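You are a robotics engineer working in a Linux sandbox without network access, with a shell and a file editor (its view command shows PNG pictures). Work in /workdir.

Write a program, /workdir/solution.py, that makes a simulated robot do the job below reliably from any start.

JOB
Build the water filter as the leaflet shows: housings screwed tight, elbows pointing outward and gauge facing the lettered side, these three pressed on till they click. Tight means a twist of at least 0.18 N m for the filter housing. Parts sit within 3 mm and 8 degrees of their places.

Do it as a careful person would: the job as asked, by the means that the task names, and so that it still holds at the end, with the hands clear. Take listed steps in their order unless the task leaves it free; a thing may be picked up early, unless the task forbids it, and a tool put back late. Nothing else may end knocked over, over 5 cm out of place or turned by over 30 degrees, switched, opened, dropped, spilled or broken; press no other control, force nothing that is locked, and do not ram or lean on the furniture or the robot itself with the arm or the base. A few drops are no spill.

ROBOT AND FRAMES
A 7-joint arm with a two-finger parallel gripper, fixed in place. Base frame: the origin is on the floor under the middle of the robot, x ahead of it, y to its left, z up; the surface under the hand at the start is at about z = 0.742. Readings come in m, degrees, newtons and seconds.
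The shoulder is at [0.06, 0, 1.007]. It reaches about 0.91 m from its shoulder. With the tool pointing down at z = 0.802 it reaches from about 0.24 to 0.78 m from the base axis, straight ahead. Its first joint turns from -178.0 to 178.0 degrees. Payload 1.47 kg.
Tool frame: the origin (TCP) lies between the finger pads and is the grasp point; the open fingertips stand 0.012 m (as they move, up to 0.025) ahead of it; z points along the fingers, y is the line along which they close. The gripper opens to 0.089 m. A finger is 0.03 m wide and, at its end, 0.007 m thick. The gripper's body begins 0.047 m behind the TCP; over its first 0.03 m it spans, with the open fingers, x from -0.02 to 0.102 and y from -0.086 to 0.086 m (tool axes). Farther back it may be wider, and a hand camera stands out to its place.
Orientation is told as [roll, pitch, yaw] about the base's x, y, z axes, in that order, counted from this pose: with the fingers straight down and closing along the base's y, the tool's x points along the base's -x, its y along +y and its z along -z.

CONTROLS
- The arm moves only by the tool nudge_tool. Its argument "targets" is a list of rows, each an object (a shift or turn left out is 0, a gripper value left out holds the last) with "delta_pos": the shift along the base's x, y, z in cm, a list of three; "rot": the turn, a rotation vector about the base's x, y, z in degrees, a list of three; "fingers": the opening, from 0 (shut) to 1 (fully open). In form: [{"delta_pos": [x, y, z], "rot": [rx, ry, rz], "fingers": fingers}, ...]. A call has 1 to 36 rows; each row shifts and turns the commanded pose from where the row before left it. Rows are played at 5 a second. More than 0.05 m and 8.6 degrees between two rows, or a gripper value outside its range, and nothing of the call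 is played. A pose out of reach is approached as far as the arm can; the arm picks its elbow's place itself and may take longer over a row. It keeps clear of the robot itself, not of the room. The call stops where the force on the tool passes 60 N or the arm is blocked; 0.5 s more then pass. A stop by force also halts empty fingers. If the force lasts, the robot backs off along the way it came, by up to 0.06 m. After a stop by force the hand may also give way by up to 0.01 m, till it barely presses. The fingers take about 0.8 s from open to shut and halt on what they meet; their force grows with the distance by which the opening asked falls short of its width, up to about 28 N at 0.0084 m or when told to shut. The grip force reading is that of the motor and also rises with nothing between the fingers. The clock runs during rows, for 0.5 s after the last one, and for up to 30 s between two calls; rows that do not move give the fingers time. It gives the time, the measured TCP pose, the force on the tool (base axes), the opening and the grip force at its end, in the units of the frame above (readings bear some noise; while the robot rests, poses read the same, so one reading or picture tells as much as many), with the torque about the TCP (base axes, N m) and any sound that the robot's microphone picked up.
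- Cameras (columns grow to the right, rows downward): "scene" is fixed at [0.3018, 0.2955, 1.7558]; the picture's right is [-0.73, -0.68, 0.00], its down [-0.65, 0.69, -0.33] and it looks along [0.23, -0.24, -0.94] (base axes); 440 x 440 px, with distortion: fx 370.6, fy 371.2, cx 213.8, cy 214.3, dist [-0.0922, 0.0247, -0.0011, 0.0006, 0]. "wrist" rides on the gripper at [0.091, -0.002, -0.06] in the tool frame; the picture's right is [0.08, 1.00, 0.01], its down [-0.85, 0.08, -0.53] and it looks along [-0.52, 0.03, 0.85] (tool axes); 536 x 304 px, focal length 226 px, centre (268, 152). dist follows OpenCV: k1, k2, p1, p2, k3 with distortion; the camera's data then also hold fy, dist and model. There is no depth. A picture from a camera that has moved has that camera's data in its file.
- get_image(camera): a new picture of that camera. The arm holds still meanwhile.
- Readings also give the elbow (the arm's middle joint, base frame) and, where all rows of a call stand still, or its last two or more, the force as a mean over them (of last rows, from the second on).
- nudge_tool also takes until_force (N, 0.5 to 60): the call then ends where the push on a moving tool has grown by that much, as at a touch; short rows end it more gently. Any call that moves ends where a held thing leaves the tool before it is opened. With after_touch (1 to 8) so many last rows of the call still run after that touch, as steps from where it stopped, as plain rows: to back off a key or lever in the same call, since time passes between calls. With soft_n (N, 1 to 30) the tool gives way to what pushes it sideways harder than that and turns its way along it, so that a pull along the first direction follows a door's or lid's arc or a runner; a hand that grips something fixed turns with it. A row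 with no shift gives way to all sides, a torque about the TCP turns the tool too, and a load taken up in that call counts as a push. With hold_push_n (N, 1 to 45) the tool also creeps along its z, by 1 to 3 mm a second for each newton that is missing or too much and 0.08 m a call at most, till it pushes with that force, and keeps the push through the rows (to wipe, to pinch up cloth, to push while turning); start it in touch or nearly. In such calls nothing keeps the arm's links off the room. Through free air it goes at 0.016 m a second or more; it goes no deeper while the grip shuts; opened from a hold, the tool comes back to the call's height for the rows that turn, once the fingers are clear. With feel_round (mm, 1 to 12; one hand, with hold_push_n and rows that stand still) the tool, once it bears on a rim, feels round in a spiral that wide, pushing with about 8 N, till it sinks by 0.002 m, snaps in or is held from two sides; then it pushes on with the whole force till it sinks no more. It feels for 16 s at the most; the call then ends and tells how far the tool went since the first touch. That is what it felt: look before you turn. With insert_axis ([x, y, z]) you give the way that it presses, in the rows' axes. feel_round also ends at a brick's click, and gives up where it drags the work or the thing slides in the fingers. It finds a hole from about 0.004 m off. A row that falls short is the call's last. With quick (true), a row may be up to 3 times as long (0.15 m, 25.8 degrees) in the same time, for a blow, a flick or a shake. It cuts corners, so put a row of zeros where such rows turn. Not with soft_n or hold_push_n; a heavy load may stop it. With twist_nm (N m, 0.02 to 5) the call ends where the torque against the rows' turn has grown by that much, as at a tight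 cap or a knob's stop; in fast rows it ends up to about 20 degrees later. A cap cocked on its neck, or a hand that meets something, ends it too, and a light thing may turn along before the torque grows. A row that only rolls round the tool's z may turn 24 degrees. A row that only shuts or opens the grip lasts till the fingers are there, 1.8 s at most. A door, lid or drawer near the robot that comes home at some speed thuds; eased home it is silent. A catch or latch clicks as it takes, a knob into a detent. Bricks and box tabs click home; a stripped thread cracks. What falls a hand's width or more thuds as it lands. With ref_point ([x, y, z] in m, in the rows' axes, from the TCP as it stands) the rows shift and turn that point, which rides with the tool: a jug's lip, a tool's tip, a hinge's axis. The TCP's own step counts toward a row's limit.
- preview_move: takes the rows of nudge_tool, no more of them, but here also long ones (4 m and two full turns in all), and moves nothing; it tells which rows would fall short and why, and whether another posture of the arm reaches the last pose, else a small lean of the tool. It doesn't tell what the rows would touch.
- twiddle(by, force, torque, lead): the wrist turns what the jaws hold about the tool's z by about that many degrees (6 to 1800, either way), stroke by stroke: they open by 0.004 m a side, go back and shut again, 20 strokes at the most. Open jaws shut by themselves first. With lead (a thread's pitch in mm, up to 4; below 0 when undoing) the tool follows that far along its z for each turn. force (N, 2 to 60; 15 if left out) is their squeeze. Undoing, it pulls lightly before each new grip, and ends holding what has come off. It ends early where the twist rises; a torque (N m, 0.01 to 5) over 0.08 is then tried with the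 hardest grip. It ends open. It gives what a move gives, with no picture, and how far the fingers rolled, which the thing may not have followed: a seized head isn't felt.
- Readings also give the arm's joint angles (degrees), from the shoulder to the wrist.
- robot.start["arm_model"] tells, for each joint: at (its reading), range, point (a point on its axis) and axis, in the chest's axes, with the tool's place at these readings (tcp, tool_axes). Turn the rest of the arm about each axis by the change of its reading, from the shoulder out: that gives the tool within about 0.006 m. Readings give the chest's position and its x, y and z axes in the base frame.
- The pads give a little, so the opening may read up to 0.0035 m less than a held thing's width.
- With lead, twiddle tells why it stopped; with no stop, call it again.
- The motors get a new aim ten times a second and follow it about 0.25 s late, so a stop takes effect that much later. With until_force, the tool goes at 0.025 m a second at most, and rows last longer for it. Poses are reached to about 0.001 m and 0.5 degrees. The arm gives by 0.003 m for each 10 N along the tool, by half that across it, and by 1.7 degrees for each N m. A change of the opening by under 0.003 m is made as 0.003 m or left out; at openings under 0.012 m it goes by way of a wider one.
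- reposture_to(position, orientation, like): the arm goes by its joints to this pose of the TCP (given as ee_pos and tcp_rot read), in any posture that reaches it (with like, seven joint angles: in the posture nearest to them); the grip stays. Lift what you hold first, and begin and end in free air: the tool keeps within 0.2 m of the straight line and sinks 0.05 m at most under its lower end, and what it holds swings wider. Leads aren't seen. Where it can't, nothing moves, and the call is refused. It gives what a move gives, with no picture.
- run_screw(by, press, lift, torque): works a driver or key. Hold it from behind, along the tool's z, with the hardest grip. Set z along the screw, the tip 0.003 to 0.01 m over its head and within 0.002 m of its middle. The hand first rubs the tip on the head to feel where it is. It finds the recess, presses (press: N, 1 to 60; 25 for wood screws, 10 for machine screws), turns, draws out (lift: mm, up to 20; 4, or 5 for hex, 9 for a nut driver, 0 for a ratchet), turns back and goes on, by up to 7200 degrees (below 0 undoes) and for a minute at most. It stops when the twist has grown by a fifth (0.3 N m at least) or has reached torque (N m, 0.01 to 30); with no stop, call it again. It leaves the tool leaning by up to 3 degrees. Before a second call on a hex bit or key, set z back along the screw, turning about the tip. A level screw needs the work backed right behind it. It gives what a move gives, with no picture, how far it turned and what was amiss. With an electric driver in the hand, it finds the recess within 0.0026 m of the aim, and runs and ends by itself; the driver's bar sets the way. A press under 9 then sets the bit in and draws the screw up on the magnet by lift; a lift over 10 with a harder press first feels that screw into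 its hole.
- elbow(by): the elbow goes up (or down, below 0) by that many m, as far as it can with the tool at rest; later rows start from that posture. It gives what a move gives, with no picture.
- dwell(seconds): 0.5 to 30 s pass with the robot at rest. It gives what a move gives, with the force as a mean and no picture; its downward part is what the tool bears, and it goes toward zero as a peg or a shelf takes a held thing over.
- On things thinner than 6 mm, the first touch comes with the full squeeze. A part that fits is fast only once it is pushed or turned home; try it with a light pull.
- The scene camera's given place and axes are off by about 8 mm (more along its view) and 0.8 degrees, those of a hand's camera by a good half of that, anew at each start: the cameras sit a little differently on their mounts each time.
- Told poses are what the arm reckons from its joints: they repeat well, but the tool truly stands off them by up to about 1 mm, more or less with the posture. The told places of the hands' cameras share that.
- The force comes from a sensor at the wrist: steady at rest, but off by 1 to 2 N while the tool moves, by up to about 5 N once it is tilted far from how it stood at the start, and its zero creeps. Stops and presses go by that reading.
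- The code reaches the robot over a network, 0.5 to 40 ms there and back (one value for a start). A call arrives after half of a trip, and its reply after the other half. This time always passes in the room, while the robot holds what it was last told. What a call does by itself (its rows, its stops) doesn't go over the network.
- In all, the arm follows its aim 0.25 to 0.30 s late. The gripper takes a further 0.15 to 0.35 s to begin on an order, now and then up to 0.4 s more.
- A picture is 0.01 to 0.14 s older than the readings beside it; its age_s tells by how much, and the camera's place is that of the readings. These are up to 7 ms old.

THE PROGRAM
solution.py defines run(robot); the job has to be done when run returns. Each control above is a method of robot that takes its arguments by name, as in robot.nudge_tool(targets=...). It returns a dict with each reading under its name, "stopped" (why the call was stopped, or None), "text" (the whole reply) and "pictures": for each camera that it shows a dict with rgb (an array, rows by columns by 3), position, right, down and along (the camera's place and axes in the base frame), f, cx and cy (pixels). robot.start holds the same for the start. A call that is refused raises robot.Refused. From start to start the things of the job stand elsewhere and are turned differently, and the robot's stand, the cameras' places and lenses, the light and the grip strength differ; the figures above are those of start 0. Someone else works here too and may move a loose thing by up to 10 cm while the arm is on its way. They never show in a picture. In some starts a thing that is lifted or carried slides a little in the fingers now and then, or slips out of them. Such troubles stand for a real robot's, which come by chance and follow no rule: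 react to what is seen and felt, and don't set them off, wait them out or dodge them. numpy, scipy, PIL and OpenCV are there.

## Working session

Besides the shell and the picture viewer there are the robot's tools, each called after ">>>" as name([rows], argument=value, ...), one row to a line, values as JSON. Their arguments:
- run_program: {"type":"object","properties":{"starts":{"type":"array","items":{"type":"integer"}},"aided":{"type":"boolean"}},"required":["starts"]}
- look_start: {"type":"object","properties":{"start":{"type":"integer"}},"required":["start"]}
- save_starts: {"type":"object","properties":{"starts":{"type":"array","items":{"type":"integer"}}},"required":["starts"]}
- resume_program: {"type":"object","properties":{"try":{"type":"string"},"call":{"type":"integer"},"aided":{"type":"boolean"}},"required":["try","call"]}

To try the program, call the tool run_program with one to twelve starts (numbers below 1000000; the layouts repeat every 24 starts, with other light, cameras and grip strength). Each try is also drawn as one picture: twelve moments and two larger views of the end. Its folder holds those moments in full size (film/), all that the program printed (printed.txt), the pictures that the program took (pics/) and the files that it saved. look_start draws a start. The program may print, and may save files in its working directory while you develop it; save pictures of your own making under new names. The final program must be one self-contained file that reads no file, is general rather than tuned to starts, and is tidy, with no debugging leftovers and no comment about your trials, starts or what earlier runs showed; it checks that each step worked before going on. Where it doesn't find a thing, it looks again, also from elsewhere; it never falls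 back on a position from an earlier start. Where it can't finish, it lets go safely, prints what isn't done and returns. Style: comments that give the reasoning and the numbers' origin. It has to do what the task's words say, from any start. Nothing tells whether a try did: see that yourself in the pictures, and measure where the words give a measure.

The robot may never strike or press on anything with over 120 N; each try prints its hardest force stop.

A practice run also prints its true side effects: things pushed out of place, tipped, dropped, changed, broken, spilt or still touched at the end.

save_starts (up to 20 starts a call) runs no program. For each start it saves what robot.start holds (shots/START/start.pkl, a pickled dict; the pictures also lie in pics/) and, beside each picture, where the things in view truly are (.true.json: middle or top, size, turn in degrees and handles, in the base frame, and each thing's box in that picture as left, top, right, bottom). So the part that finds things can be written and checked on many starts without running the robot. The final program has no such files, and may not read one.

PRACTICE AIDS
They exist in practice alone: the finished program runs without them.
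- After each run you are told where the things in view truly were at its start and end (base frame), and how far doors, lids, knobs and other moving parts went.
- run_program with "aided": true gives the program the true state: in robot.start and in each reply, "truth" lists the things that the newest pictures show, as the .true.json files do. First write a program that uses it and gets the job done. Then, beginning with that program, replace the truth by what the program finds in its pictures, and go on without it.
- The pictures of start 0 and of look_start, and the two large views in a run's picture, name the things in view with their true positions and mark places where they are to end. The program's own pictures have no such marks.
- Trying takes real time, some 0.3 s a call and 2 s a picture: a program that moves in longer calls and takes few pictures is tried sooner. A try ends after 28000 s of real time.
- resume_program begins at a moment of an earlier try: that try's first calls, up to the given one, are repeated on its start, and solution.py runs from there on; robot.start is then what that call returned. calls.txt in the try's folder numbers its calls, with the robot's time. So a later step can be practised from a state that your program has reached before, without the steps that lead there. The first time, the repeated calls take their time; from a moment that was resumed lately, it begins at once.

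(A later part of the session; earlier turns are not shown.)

>>> run_program(starts=[60,61,62,63,64,65,66,67,68,69,70,71])

```text
start 60: the program ran to its end; ended at 1295 s after 671 calls; force stops 0; side effects: none; picture: runs/041_start60/film.png
truly, at the start (base frame, m): filter head middle [0.531, -0.042, 0.774], turned -86.0 degrees; seat washer middle [0.409, 0.357, 0.752], turned 51.0 degrees; end cap middle [0.462, 0.357, 0.755], turned -39.0 degrees; sediment cartridge middle [0.535, 0.269, 0.796], turned -19.0 degrees; seat washer middle [0.393, 0.284, 0.752], turned -25.0 degrees; end cap middle [0.474, 0.252, 0.755], turned 45.0 degrees; carbon cartridge middle [0.572, 0.335, 0.796], turned 108.0 degrees; seat washer middle [0.381, 0.218, 0.752], turned 152.0 degrees; end cap middle [0.482, 0.176, 0.755], turned -127.0 degrees; softener cartridge middle [0.532, 0.185, 0.796], turned 41.0 degrees; inlet elbow middle [0.46, -0.456, 0.765], turned -63.0 degrees; outlet elbow middle [0.444, -0.292, 0.765], turned -160.0 degrees; filter housing middle [0.608, -0.301, 0.818], turned 110.0 degrees; pressure gauge middle [0.485, -0.385, 0.778], turned 19.0 degrees; filter housing middle [0.59, -0.389, 0.818], turned 27.0 degrees; filter housing middle [0.626, -0.454, 0.818], turned -141.0 degrees
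truly, at the end (base frame, m): filter head middle [0.53, -0.042, 0.774], turned -87.0 degrees; sediment cartridge middle [0.544, 0.049, 0.835], turned -43.0 degrees; carbon cartridge middle [0.55, -0.041, 0.835], turned 52.0 degrees; softener cartridge middle [0.555, -0.13, 0.835], turned -30.0 degrees; inlet elbow middle [0.48, 0.091, 0.795], turned -86.0 degrees; outlet elbow middle [0.497, -0.18, 0.795], turned -88.0 degrees; filter housing middle [0.544, 0.049, 0.847], turned -166.0 degrees; pressure gauge middle [0.489, -0.089, 0.808], turned -86.0 degrees; filter housing middle [0.549, -0.041, 0.847], turned 102.0 degrees; filter housing middle [0.555, -0.13, 0.847], turned -48.0 degrees; parts tray middle [0.503, 0.267, 0.75], turned -92.0 degrees
Trying again: a part slipped out of the fingers.
The filter is built.

start 61: the program ran to its end; ended at 1463 s after 765 calls; force stops 0; side effects: none; picture: runs/041_start61/film.png
truly, at the start (base frame, m): filter head middle [0.6, -0.093, 0.775], turned -90.0 degrees; seat washer middle [0.523, 0.331, 0.755], turned 9.0 degrees; end cap middle [0.625, 0.3, 0.757], turned -92.0 degrees; sediment cartridge middle [0.677, 0.146, 0.796], turned -13.0 degrees; seat washer middle [0.509, 0.235, 0.755], turned 121.0 degrees; end cap middle [0.59, 0.239, 0.757], turned 48.0 degrees; carbon cartridge middle [0.705, 0.256, 0.796], turned 127.0 degrees; seat washer middle [0.496, 0.14, 0.755], turned -137.0 degrees; end cap middle [0.6, 0.161, 0.757], turned 179.0 degrees; softener cartridge middle [0.702, 0.197, 0.796], turned -93.0 degrees; inlet elbow middle [0.421, -0.485, 0.767], turned 108.0 degrees; outlet elbow middle [0.442, -0.326, 0.767], turned 56.0 degrees; filter housing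 middle [0.59, -0.311, 0.816], turned 67.0 degrees; pressure gauge middle [0.499, -0.412, 0.779], turned 118.0 degrees; filter housing middle [0.588, -0.407, 0.816], turned -164.0 degrees; filter housing middle [0.598, -0.479, 0.816], turned -10.0 degrees
truly, at the end (base frame, m): filter head middle [0.6, -0.093, 0.775], turned -90.0 degrees; sediment cartridge middle [0.618, -0.009, 0.832], turned -21.0 degrees; carbon cartridge middle [0.618, -0.093, 0.832], turned 108.0 degrees; softener cartridge middle [0.618, -0.177, 0.832], turned -160.0 degrees; inlet elbow middle [0.561, 0.034, 0.794], turned -90.0 degrees; outlet elbow middle [0.561, -0.219, 0.794], turned -92.0 degrees; filter housing middle [0.618, -0.009, 0.843], turned 57.0 degrees; pressure gauge middle [0.559, -0.135, 0.806], turned -90.0 degrees; filter housing middle [0.617, -0.093, 0.843], turned -123.0 degrees; filter housing middle [0.617, -0.177, 0.843], turned 40.0 degrees; parts tray middle [0.636, 0.205, 0.754], turned -96.0 degrees
The filter is built.

start 62: the program ran to its end; ended at 1423 s after 731 calls; force stops 0; side effects: none; picture: runs/041_start62/film.png
truly, at the start (base frame, m): filter head middle [0.552, -0.077, 0.772], turned -74.0 degrees; seat washer middle [0.44, 0.321, 0.752], turned 142.0 degrees; end cap middle [0.503, 0.326, 0.754], turned -111.0 degrees; sediment cartridge middle [0.613, 0.219, 0.793], turned 116.0 degrees; seat washer middle [0.416, 0.233, 0.752], turned 86.0 degrees; end cap middle [0.498, 0.242, 0.754], turned -168.0 degrees; carbon cartridge middle [0.622, 0.311, 0.793], turned -28.0 degrees; seat washer middle [0.413, 0.141, 0.752], turned 140.0 degrees; end cap middle [0.494, 0.141, 0.754], turned 24.0 degrees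; softener cartridge middle [0.609, 0.165, 0.793], turned 33.0 degrees; inlet elbow middle [0.443, -0.323, 0.764], turned -168.0 degrees; outlet elbow middle [0.446, -0.456, 0.764], turned -9.0 degrees; filter housing middle [0.583, -0.283, 0.813], turned -40.0 degrees; pressure gauge middle [0.526, -0.377, 0.776], turned -132.0 degrees; filter housing middle [0.621, -0.36, 0.813], turned -119.0 degrees; filter housing middle [0.656, -0.434, 0.813], turned -113.0 degrees
truly, at the end (base frame, m): filter head middle [0.552, -0.078, 0.772], turned -74.0 degrees; sediment cartridge middle [0.546, 0.008, 0.829], turned 113.0 degrees; carbon cartridge middle [0.57, -0.073, 0.829], turned -52.0 degrees; softener cartridge middle [0.593, -0.153, 0.829], turned -39.0 degrees; inlet elbow middle [0.479, 0.033, 0.791], turned -74.0 degrees; outlet elbow middle [0.55, -0.21, 0.791], turned -75.0 degrees; filter housing middle [0.545, 0.008, 0.84], turned -19.0 degrees; pressure gauge middle [0.525, -0.129, 0.803], turned -73.0 degrees; filter housing middle [0.569, -0.073, 0.84], turned -88.0 degrees; filter housing middle [0.593, -0.153, 0.84], turned -144.0 degrees; parts tray middle [0.555, 0.234, 0.75], turned -89.0 degrees
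Trying again: the outlet elbow is no longer where it was.
Trying again: the pressure gauge has slid in the fingers.
The filter is built.

start 63: the program ran to its end; ended at 1093 s after 571 calls; force stops 0; side effects: none; picture: runs/041_start63/film.png
truly, at the start (base frame, m): filter head middle [0.599, 0.113, 0.78], turned -87.0 degrees; seat washer middle [0.406, 0.529, 0.758], turned 179.0 degrees; end cap middle [0.484, 0.527, 0.761], turned -3.0 degrees; sediment cartridge middle [0.582, 0.425, 0.804], turned 21.0 degrees; seat washer middle [0.395, 0.419, 0.758], turned 157.0 degrees; end cap middle [0.49, 0.419, 0.761], turned 31.0 degrees; carbon cartridge middle [0.595, 0.5, 0.804], turned 39.0 degrees; seat washer middle [0.414, 0.339, 0.758], turned -21.0 degrees; end cap middle [0.53, 0.346, 0.761], turned 51.0 degrees; softener cartridge middle [0.596, 0.375, 0.804], turned -88.0 degrees; inlet elbow middle [0.479, -0.29, 0.772], turned 135.0 degrees; outlet elbow middle [0.452, -0.121, 0.772], turned -121.0 degrees; filter housing middle [0.622, -0.117, 0.826], turned -178.0 degrees; pressure gauge middle [0.506, -0.215, 0.785], turned 8.0 degrees; filter housing middle [0.632, -0.214, 0.826], turned 102.0 degrees; filter housing middle [0.639, -0.311, 0.826], turned 130.0 degrees
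truly, at the end (base frame, m): filter head middle [0.599, 0.113, 0.78], turned -87.0 degrees; sediment cartridge middle [0.615, 0.205, 0.843], turned -16.0 degrees; carbon cartridge middle [0.619, 0.114, 0.843], turned -9.0 degrees; softener cartridge middle [0.623, 0.022, 0.843], turned 176.0 degrees; inlet elbow middle [0.55, 0.249, 0.802], turned -88.0 degrees; outlet elbow middle [0.562, -0.028, 0.802], turned -89.0 degrees; filter housing middle [0.614, 0.205, 0.856], turned 134.0 degrees; pressure gauge middle [0.556, 0.065, 0.815], turned -88.0 degrees; filter housing middle [0.618, 0.113, 0.856], turned 95.0 degrees; filter housing middle [0.623, 0.022, 0.856], turned 1.0 degrees; parts tray middle [0.576, -0.209, 0.757], turned -90.0 degrees
The filter is built.

start 64: the program ran to its end; ended at 1374 s after 699 calls; force stops 0; side effects: none; picture: runs/041_start64/film.png
truly, at the start (base frame, m): filter head middle [0.6, 0.125, 0.765], turned -91.0 degrees; seat washer middle [0.452, 0.467, 0.746], turned -44.0 degrees; end cap middle [0.539, 0.498, 0.748], turned -166.0 degrees; sediment cartridge middle [0.643, 0.51, 0.786], turned -145.0 degrees; seat washer middle [0.472, 0.418, 0.746], turned -76.0 degrees; end cap middle [0.547, 0.423, 0.748], turned 66.0 degrees; carbon cartridge middle [0.637, 0.437, 0.786], turned 0.0 degrees; seat washer middle [0.477, 0.346, 0.746], turned -13.0 degrees; end cap middle [0.568, 0.316, 0.748], turned -16.0 degrees; softener cartridge middle [0.675, 0.34, 0.786], turned -12.0 degrees; inlet elbow middle [0.477, -0.279, 0.758], turned -87.0 degrees; outlet elbow middle [0.484, -0.135, 0.758], turned 163.0 degrees; filter housing middle [0.657, -0.127, 0.805], turned 142.0 degrees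; pressure gauge middle [0.533, -0.177, 0.769], turned 73.0 degrees; filter housing middle [0.626, -0.202, 0.805], turned -165.0 degrees; filter housing middle [0.656, -0.266, 0.805], turned -113.0 degrees
truly, at the end (base frame, m): filter head middle [0.6, 0.125, 0.765], turned -91.0 degrees; sediment cartridge middle [0.619, 0.206, 0.82], turned 175.0 degrees; carbon cartridge middle [0.618, 0.125, 0.821], turned -80.0 degrees; softener cartridge middle [0.617, 0.044, 0.821], turned -41.0 degrees; inlet elbow middle [0.564, 0.247, 0.784], turned -90.0 degrees; outlet elbow middle [0.562, 0.003, 0.784], turned -93.0 degrees; filter housing middle [0.618, 0.205, 0.831], turned 163.0 degrees; pressure gauge middle [0.561, 0.085, 0.796], turned -90.0 degrees; filter housing middle [0.617, 0.124, 0.831], turned -73.0 degrees; filter housing middle [0.617, 0.044, 0.831], turned -92.0 degrees; parts tray middle [0.583, -0.202, 0.744], turned -92.0 degrees
Trying again: the inlet elbow is no longer where it was.
Trying again: the outlet elbow is no longer where it was.
The filter is built.

start 65: the program ran to its end; ended at 1104 s after 590 calls; force stops 1, the hardest at 60 N; side effects: none; picture: runs/041_start65/film.png
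truly, at the start (base frame, m): filter head middle [0.518, 0.013, 0.767], turned -90.0 degrees; seat washer middle [0.305, 0.368, 0.745], turned -166.0 degrees; end cap middle [0.413, 0.383, 0.747], turned 66.0 degrees; sediment cartridge middle [0.536, 0.279, 0.79], turned 80.0 degrees; seat washer middle [0.338, 0.284, 0.745], turned 58.0 degrees; end cap middle [0.446, 0.32, 0.747], turned -22.0 degrees; carbon cartridge middle [0.502, 0.439, 0.79], turned -58.0 degrees; seat washer middle [0.36, 0.231, 0.745], turned 143.0 degrees; end cap middle [0.441, 0.265, 0.747], turned -42.0 degrees; softener cartridge middle [0.499, 0.35, 0.79], turned 80.0 degrees; inlet elbow middle [0.374, -0.261, 0.758], turned -170.0 degrees; outlet elbow middle [0.412, -0.37, 0.758], turned 67.0 degrees; filter housing middle [0.575, -0.206, 0.812], turned -30.0 degrees; pressure gauge middle [0.456, -0.305, 0.771], turned 45.0 degrees; filter housing middle [0.553, -0.308, 0.812], turned 91.0 degrees; filter housing middle [0.571, -0.383, 0.812], turned -80.0 degrees
truly, at the end (base frame, m): filter head middle [0.519, 0.013, 0.767], turned -90.0 degrees; sediment cartridge middle [0.539, 0.105, 0.829], turned 51.0 degrees; softener cartridge middle [0.538, -0.078, 0.829], turned -19.0 degrees; inlet elbow middle [0.477, 0.151, 0.788], turned -90.0 degrees; outlet elbow middle [0.476, -0.124, 0.788], turned -90.0 degrees; filter housing middle [0.539, 0.104, 0.842], turned 15.0 degrees; pressure gauge middle [0.474, -0.032, 0.801], turned -90.0 degrees; filter housing middle [0.538, 0.013, 0.842], turned -173.0 degrees; filter housing middle [0.537, -0.078, 0.842], turned -124.0 degrees; parts tray middle [0.51, -0.304, 0.743], turned -84.0 degrees; water filter leaflet middle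 [0.802, -0.158, 0.869], turned -81.0 degrees
The filter is built.

start 66: the program ran to its end; ended at 1165 s after 618 calls; force stops 0; side effects: none; picture: runs/041_start66/film.png
truly, at the start (base frame, m): filter head middle [0.527, -0.03, 0.778], turned -93.0 degrees; seat washer middle [0.447, 0.366, 0.758], turned -41.0 degrees; end cap middle [0.545, 0.367, 0.76], turned -46.0 degrees; sediment cartridge middle [0.58, 0.282, 0.8], turned -160.0 degrees; seat washer middle [0.438, 0.294, 0.758], turned 0.0 degrees; end cap middle [0.514, 0.304, 0.76], turned -177.0 degrees; carbon cartridge middle [0.626, 0.353, 0.8], turned 20.0 degrees; seat washer middle [0.433, 0.216, 0.758], turned 98.0 degrees; end cap middle [0.516, 0.204, 0.76], turned 135.0 degrees; softener cartridge middle [0.571, 0.19, 0.8], turned 48.0 degrees; inlet elbow middle [0.385, -0.264, 0.77], turned -127.0 degrees; outlet elbow middle [0.346, -0.382, 0.77], turned -70.0 degrees; filter housing middle [0.526, -0.285, 0.821], turned 170.0 degrees; pressure gauge middle [0.435, -0.345, 0.783], turned -101.0 degrees; filter housing middle [0.489, -0.353, 0.821], turned -31.0 degrees; filter housing middle [0.513, -0.446, 0.821], turned -34.0 degrees
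truly, at the end (base frame, m): filter head middle [0.528, -0.03, 0.778], turned -93.0 degrees; sediment cartridge middle [0.55, 0.055, 0.837], turned 168.0 degrees; carbon cartridge middle [0.546, -0.031, 0.837], turned -33.0 degrees; softener cartridge middle [0.542, -0.117, 0.837], turned -12.0 degrees; inlet elbow middle [0.493, 0.101, 0.798], turned -92.0 degrees; outlet elbow middle [0.482, -0.158, 0.798], turned -94.0 degrees; filter housing middle [0.549, 0.055, 0.849], turned 82.0 degrees; pressure gauge middle [0.484, -0.071, 0.811], turned -93.0 degrees; filter housing middle [0.546, -0.031, 0.849], turned -105.0 degrees; filter housing middle [0.542, -0.117, 0.849], turned 162.0 degrees; parts tray middle [0.541, 0.286, 0.756], turned -100.0 degrees
The filter is built.

start 67: the program ran to its end; ended at 1117 s after 593 calls; force stops 0; side effects: none; picture: runs/041_start67/film.png
truly, at the start (base frame, m): filter head middle [0.554, -0.043, 0.776], turned -91.0 degrees; seat washer middle [0.448, 0.35, 0.754], turned 25.0 degrees; end cap middle [0.511, 0.328, 0.756], turned 118.0 degrees; sediment cartridge middle [0.622, 0.239, 0.799], turned 85.0 degrees; seat washer middle [0.444, 0.242, 0.754], turned -104.0 degrees; end cap middle [0.53, 0.241, 0.756], turned -154.0 degrees; carbon cartridge middle [0.621, 0.177, 0.799], turned 7.0 degrees; seat washer middle [0.444, 0.184, 0.754], turned 12.0 degrees; end cap middle [0.501, 0.202, 0.756], turned 40.0 degrees; softener cartridge middle [0.599, 0.31, 0.799], turned -67.0 degrees; inlet elbow middle [0.396, -0.408, 0.767], turned 150.0 degrees; outlet elbow middle [0.37, -0.309, 0.767], turned 99.0 degrees; filter housing middle [0.555, -0.279, 0.821], turned 91.0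 degrees; pressure gauge middle [0.473, -0.354, 0.78], turned -19.0 degrees; filter housing middle [0.549, -0.367, 0.821], turned -88.0 degrees; filter housing middle [0.528, -0.441, 0.821], turned 162.0 degrees
truly, at the end (base frame, m): filter head middle [0.553, -0.043, 0.776], turned -91.0 degrees; sediment cartridge middle [0.574, 0.049, 0.839], turned 75.0 degrees; carbon cartridge middle [0.573, -0.043, 0.839], turned -63.0 degrees; softener cartridge middle [0.572, -0.135, 0.839], turned -178.0 degrees; inlet elbow middle [0.512, 0.096, 0.797], turned -92.0 degrees; outlet elbow middle [0.509, -0.181, 0.797], turned -91.0 degrees; filter housing middle [0.574, 0.049, 0.851], turned -132.0 degrees; pressure gauge middle [0.508, -0.088, 0.811], turned -91.0 degrees; filter housing middle [0.573, -0.043, 0.851], turned 81.0 degrees; filter housing middle [0.571, -0.135, 0.851], turned 149.0 degrees; parts tray middle [0.551, 0.257, 0.752], turned -90.0 degrees
The filter is built.

start 68: the program ran to its end; ended at 1203 s after 626 calls; force stops 0; side effects: none; picture: runs/041_start68/film.png
truly, at the start (base frame, m): filter head middle [0.567, -0.085, 0.773], turned -105.0 degrees; seat washer middle [0.499, 0.317, 0.753], turned 51.0 degrees; end cap middle [0.571, 0.327, 0.755], turned 123.0 degrees; sediment cartridge middle [0.647, 0.146, 0.796], turned -14.0 degrees; seat washer middle [0.497, 0.232, 0.753], turned -20.0 degrees; end cap middle [0.562, 0.253, 0.755], turned 177.0 degrees; carbon cartridge middle [0.656, 0.314, 0.796], turned -49.0 degrees; seat washer middle [0.491, 0.174, 0.753], turned 59.0 degrees; end cap middle [0.566, 0.168, 0.755], turned 0.0 degrees; softener cartridge middle [0.646, 0.248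, 0.796], turned -96.0 degrees; inlet elbow middle [0.396, -0.345, 0.765], turned -113.0 degrees; outlet elbow middle [0.395, -0.439, 0.765], turned -110.0 degrees; filter housing middle [0.569, -0.334, 0.817], turned 20.0 degrees; pressure gauge middle [0.444, -0.391, 0.778], turned -88.0 degrees; filter housing middle [0.554, -0.412, 0.817], turned 105.0 degrees; filter housing middle [0.577, -0.49, 0.817], turned -67.0 degrees
truly, at the end (base frame, m): filter head middle [0.568, -0.085, 0.773], turned -105.0 degrees; end cap middle [0.609, -0.006, 0.88], turned 49.0 degrees; sediment cartridge middle [0.609, -0.006, 0.833], turned -40.0 degrees; end cap middle [0.587, -0.09, 0.88], turned 92.0 degrees; carbon cartridge middle [0.586, -0.09, 0.833], turned -93.0 degrees; end cap middle [0.564, -0.175, 0.88], turned -92.0 degrees; softener cartridge middle [0.563, -0.175, 0.833], turned -161.0 degrees; inlet elbow middle [0.563, 0.052, 0.794], turned -105.0 degrees; outlet elbow middle [0.494, -0.202, 0.794], turned -108.0 degrees; filter housing middle [0.608, -0.006, 0.845], turned -57.0 degrees; pressure gauge middle [0.516, -0.116, 0.806], turned -105.0 degrees; filter housing middle [0.586, -0.09, 0.845], turned 9.0 degrees; filter housing middle [0.563, -0.174, 0.845], turned 19.0 degrees; parts tray middle [0.607, 0.253, 0.751], turned -94.0 degrees
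The filter is built.

start 69: the program ran to its end; ended at 1264 s after 654 calls; force stops 0; side effects: none; picture: runs/041_start69/film.png
truly, at the start (base frame, m): filter head middle [0.459, 0.021, 0.768], turned -88.0 degrees; seat washer middle [0.435, 0.404, 0.749], turned -65.0 degrees; end cap middle [0.51, 0.393, 0.751], turned 135.0 degrees; sediment cartridge middle [0.602, 0.379, 0.789], turned -106.0 degrees; seat washer middle [0.393, 0.327, 0.749], turned 23.0 degrees; end cap middle [0.475, 0.326, 0.751], turned -150.0 degrees; carbon cartridge middle [0.579, 0.217, 0.789], turned 103.0 degrees; seat washer middle [0.424, 0.253, 0.749], turned -89.0 degrees; end cap middle [0.487, 0.273, 0.751], turned 160.0 degrees; softener cartridge middle [0.557, 0.31, 0.789], turned 72.0 degrees; inlet elbow middle [0.398, -0.212, 0.76], turned -175.0 degrees; outlet elbow middle [0.378, -0.313, 0.76], turned -120.0 degrees; filter housing middle [0.529, -0.18, 0.808], turned -100.0 degrees; pressure gauge middle [0.463, -0.256, 0.772], turned 12.0 degrees; filter housing middle [0.532, -0.254, 0.808], turned 176.0 degrees; filter housing middle [0.525, -0.327, 0.808], turned 92.0 degrees
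truly, at the end (base frame, m): filter head middle [0.459, 0.021, 0.768], turned -88.0 degrees; sediment cartridge middle [0.474, 0.103, 0.823], turned -113.0 degrees; carbon cartridge middle [0.477, 0.022, 0.823], turned 85.0 degrees; softener cartridge middle [0.48, -0.06, 0.823], turned 16.0 degrees; inlet elbow middle [0.417, 0.142, 0.787], turned -88.0 degrees; outlet elbow middle [0.426, -0.103, 0.787], turned -88.0 degrees; filter housing middle [0.473, 0.103, 0.834], turned -172.0 degrees; pressure gauge middle [0.421, -0.021, 0.799], turned -88.0 degrees; filter housing middle [0.476, 0.021, 0.834], turned 114.0 degrees; filter housing middle [0.479, -0.06, 0.834], turned -120.0 degrees; parts tray middle [0.488, -0.264, 0.747], turned -89.0 degrees
Trying again: the seat washer has slid in the fingers.
Trying again: a part slipped out of the fingers.
The filter is built.

start 70: the program ran to its end; ended at 1298 s after 668 calls; force stops 0; side effects: none; picture: runs/041_start70/film.png
truly, at the start (base frame, m): filter head middle [0.625, 0.039, 0.776], turned -83.0 degrees; seat washer middle [0.403, 0.429, 0.754], turned -133.0 degrees; end cap middle [0.478, 0.443, 0.756], turned -63.0 degrees; sediment cartridge middle [0.582, 0.474, 0.799], turned 158.0 degrees; seat washer middle [0.441, 0.334, 0.754], turned 69.0 degrees; end cap middle [0.495, 0.351, 0.756], turned 22.0 degrees; carbon cartridge middle [0.591, 0.375, 0.799], turned -14.0 degrees; seat washer middle [0.423, 0.237, 0.754], turned 166.0 degrees; end cap middle [0.535, 0.266, 0.756], turned 153.0 degrees; softener cartridge middle [0.602, 0.29, 0.799], turned -170.0 degrees; inlet elbow middle [0.517, -0.218, 0.767], turned 26.0 degrees; outlet elbow middle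 [0.524, -0.363, 0.767], turned 49.0 degrees; filter housing middle [0.687, -0.162, 0.82], turned 121.0 degrees; pressure gauge middle [0.57, -0.289, 0.78], turned -98.0 degrees; filter housing middle [0.676, -0.279, 0.82], turned -70.0 degrees; filter housing middle [0.683, -0.377, 0.82], turned -129.0 degrees
truly, at the end (base frame, m): filter head middle [0.625, 0.039, 0.776], turned -83.0 degrees; sediment cartridge middle [0.633, 0.131, 0.838], turned 126.0 degrees; carbon cartridge middle [0.644, 0.041, 0.838], turned -56.0 degrees; softener cartridge middle [0.655, -0.049, 0.838], turned 119.0 degrees; inlet elbow middle [0.567, 0.17, 0.797], turned -82.0 degrees; outlet elbow middle [0.598, -0.102, 0.797], turned -86.0 degrees; filter housing middle [0.633, 0.131, 0.85], turned 4.0 degrees; pressure gauge middle [0.586, -0.011, 0.81], turned -83.0 degrees; filter housing middle [0.644, 0.041, 0.85], turned -176.0 degrees; filter housing middle [0.654, -0.049, 0.85], turned -159.0 degrees; parts tray middle [0.621, -0.274, 0.752], turned -87.0 degrees
Trying again: the outlet elbow has slid in the fingers.
The filter is built.

start 71: the program ran to its end; ended at 1191 s after 629 calls; force stops 0; side effects: none; picture: runs/041_start71/film.png
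truly, at the start (base frame, m): filter head middle [0.636, -0.003, 0.758], turned -97.0 degrees; seat washer middle [0.461, 0.371, 0.739], turned 132.0 degrees; end cap middle [0.544, 0.399, 0.741], turned -149.0 degrees; sediment cartridge middle [0.645, 0.385, 0.779], turned 111.0 degrees; seat washer middle [0.483, 0.319, 0.739], turned 178.0 degrees; end cap middle [0.565, 0.297, 0.741], turned -43.0 degrees; carbon cartridge middle [0.631, 0.334, 0.779], turned 98.0 degrees; seat washer middle [0.471, 0.219, 0.739], turned -7.0 degrees; end cap middle [0.565, 0.251, 0.741], turned -62.0 degrees; softener cartridge middle [0.643, 0.216, 0.779], turned -30.0 degrees; inlet elbow middle [0.539, -0.453, 0.751], turned 124.0 degrees; outlet elbow middle [0.518, -0.28, 0.751], turned -144.0 degrees; filter housing middle [0.682, -0.263, 0.799], turned 130.0 degrees; pressure gauge middle [0.576, -0.364, 0.763], turned -108.0 degrees; filter housing middle [0.704, -0.344, 0.799], turned -133.0 degrees; filter housing middle [0.707, -0.434, 0.799], turned -58.0 degrees
truly, at the end (base frame, m): filter head middle [0.637, -0.003, 0.758], turned -97.0 degrees; sediment cartridge middle [0.664, 0.077, 0.815], turned 75.0 degrees; carbon cartridge middle [0.654, -0.005, 0.815], turned 22.0 degrees; softener cartridge middle [0.644, -0.087, 0.815], turned -56.0 degrees; inlet elbow middle [0.615, 0.126, 0.778], turned -98.0 degrees; outlet elbow middle [0.582, -0.122, 0.778], turned -99.0 degrees; filter housing middle [0.665, 0.077, 0.826], turned 42.0 degrees; pressure gauge middle [0.591, -0.039, 0.79], turned -98.0 degrees; filter housing middle [0.654, -0.005, 0.826], turned 121.0 degrees; filter housing middle [0.643, -0.088, 0.826], turned -45.0 degrees
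The filter is built.
```

```bash
cd /workdir; md5sum solution.py; ls runs | tail -15
```

```text
ebf2ca91d01294d11e64e14a9cf69ee7  solution.py
038_start97
039_start103
040_start85
041_start60
041_start61
041_start62
041_start63
041_start64
041_start65
041_start66
041_start67
041_start68
041_start69
041_start70
041_start71
```

```bash
cd /workdir; d=$(ls -d runs/041*65); ls $d; cat $d/printed.txt; grep -n -i -E "force|stop" $d/calls.txt | head -40; wc -l $d/calls.txt
```

```text
calls.txt
film
film.png
pics
printed.txt
solution.py
The filter is built.
590 runs/041_start65/calls.txt
```

```bash
cd /workdir; head -30 runs/041_start65/calls.txt; ls runs/041_start65/film runs/041_start65/pics | head -40; ls runs/041_start65/pics | wc -l
```

```text
1 1.2 s nudge_tool
2 3.5 s nudge_tool
3 7.0 s reposture_to
4 8.3 s nudge_tool
5 10.4 s nudge_tool
6 12.8 s nudge_tool
7 12.8 s get_image
8 16.8 s nudge_tool
9 16.8 s get_image
10 19.4 s nudge_tool
11 19.4 s get_image
12 24.7 s nudge_tool
13 29.4 s nudge_tool
14 29.4 s get_image
15 32.8 s nudge_tool
16 32.8 s get_image
17 37.8 s nudge_tool
18 37.8 s get_image
19 41.1 s nudge_tool
20 41.2 s get_image
21 46.5 s nudge_tool
22 46.5 s get_image
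23 48.5 s nudge_tool
24 48.5 s get_image
25 51.9 s nudge_tool
26 56.9 s nudge_tool
27 59.1 s nudge_tool
28 60.5 s nudge_tool
29 64.4 s nudge_tool
30 64.4 s get_image
runs/041_start65/film:
00_0s.png
01_41s.png
02_78s.png
03_132s.png
04_187s.png
05_258s.png
06_368s.png
07_508s.png
08_697s.png
09_825s.png
10_965s.png
11_1104s.png

runs/041_start65/pics:
000_scene.json
000_scene.png
000_wrist.json
000_wrist.png
009_wrist.json
009_wrist.png
011_wrist.json
011_wrist.png
014_wrist.json
014_wrist.png
018_wrist.json
018_wrist.png
021_wrist.json
021_wrist.png
023_wrist.json
023_wrist.png
026_wrist.json
026_wrist.png
029_wrist.json
029_wrist.png
031_wrist.json
031_wrist.png
040_wrist.json
040_wrist.png
042_wrist.json
192
```

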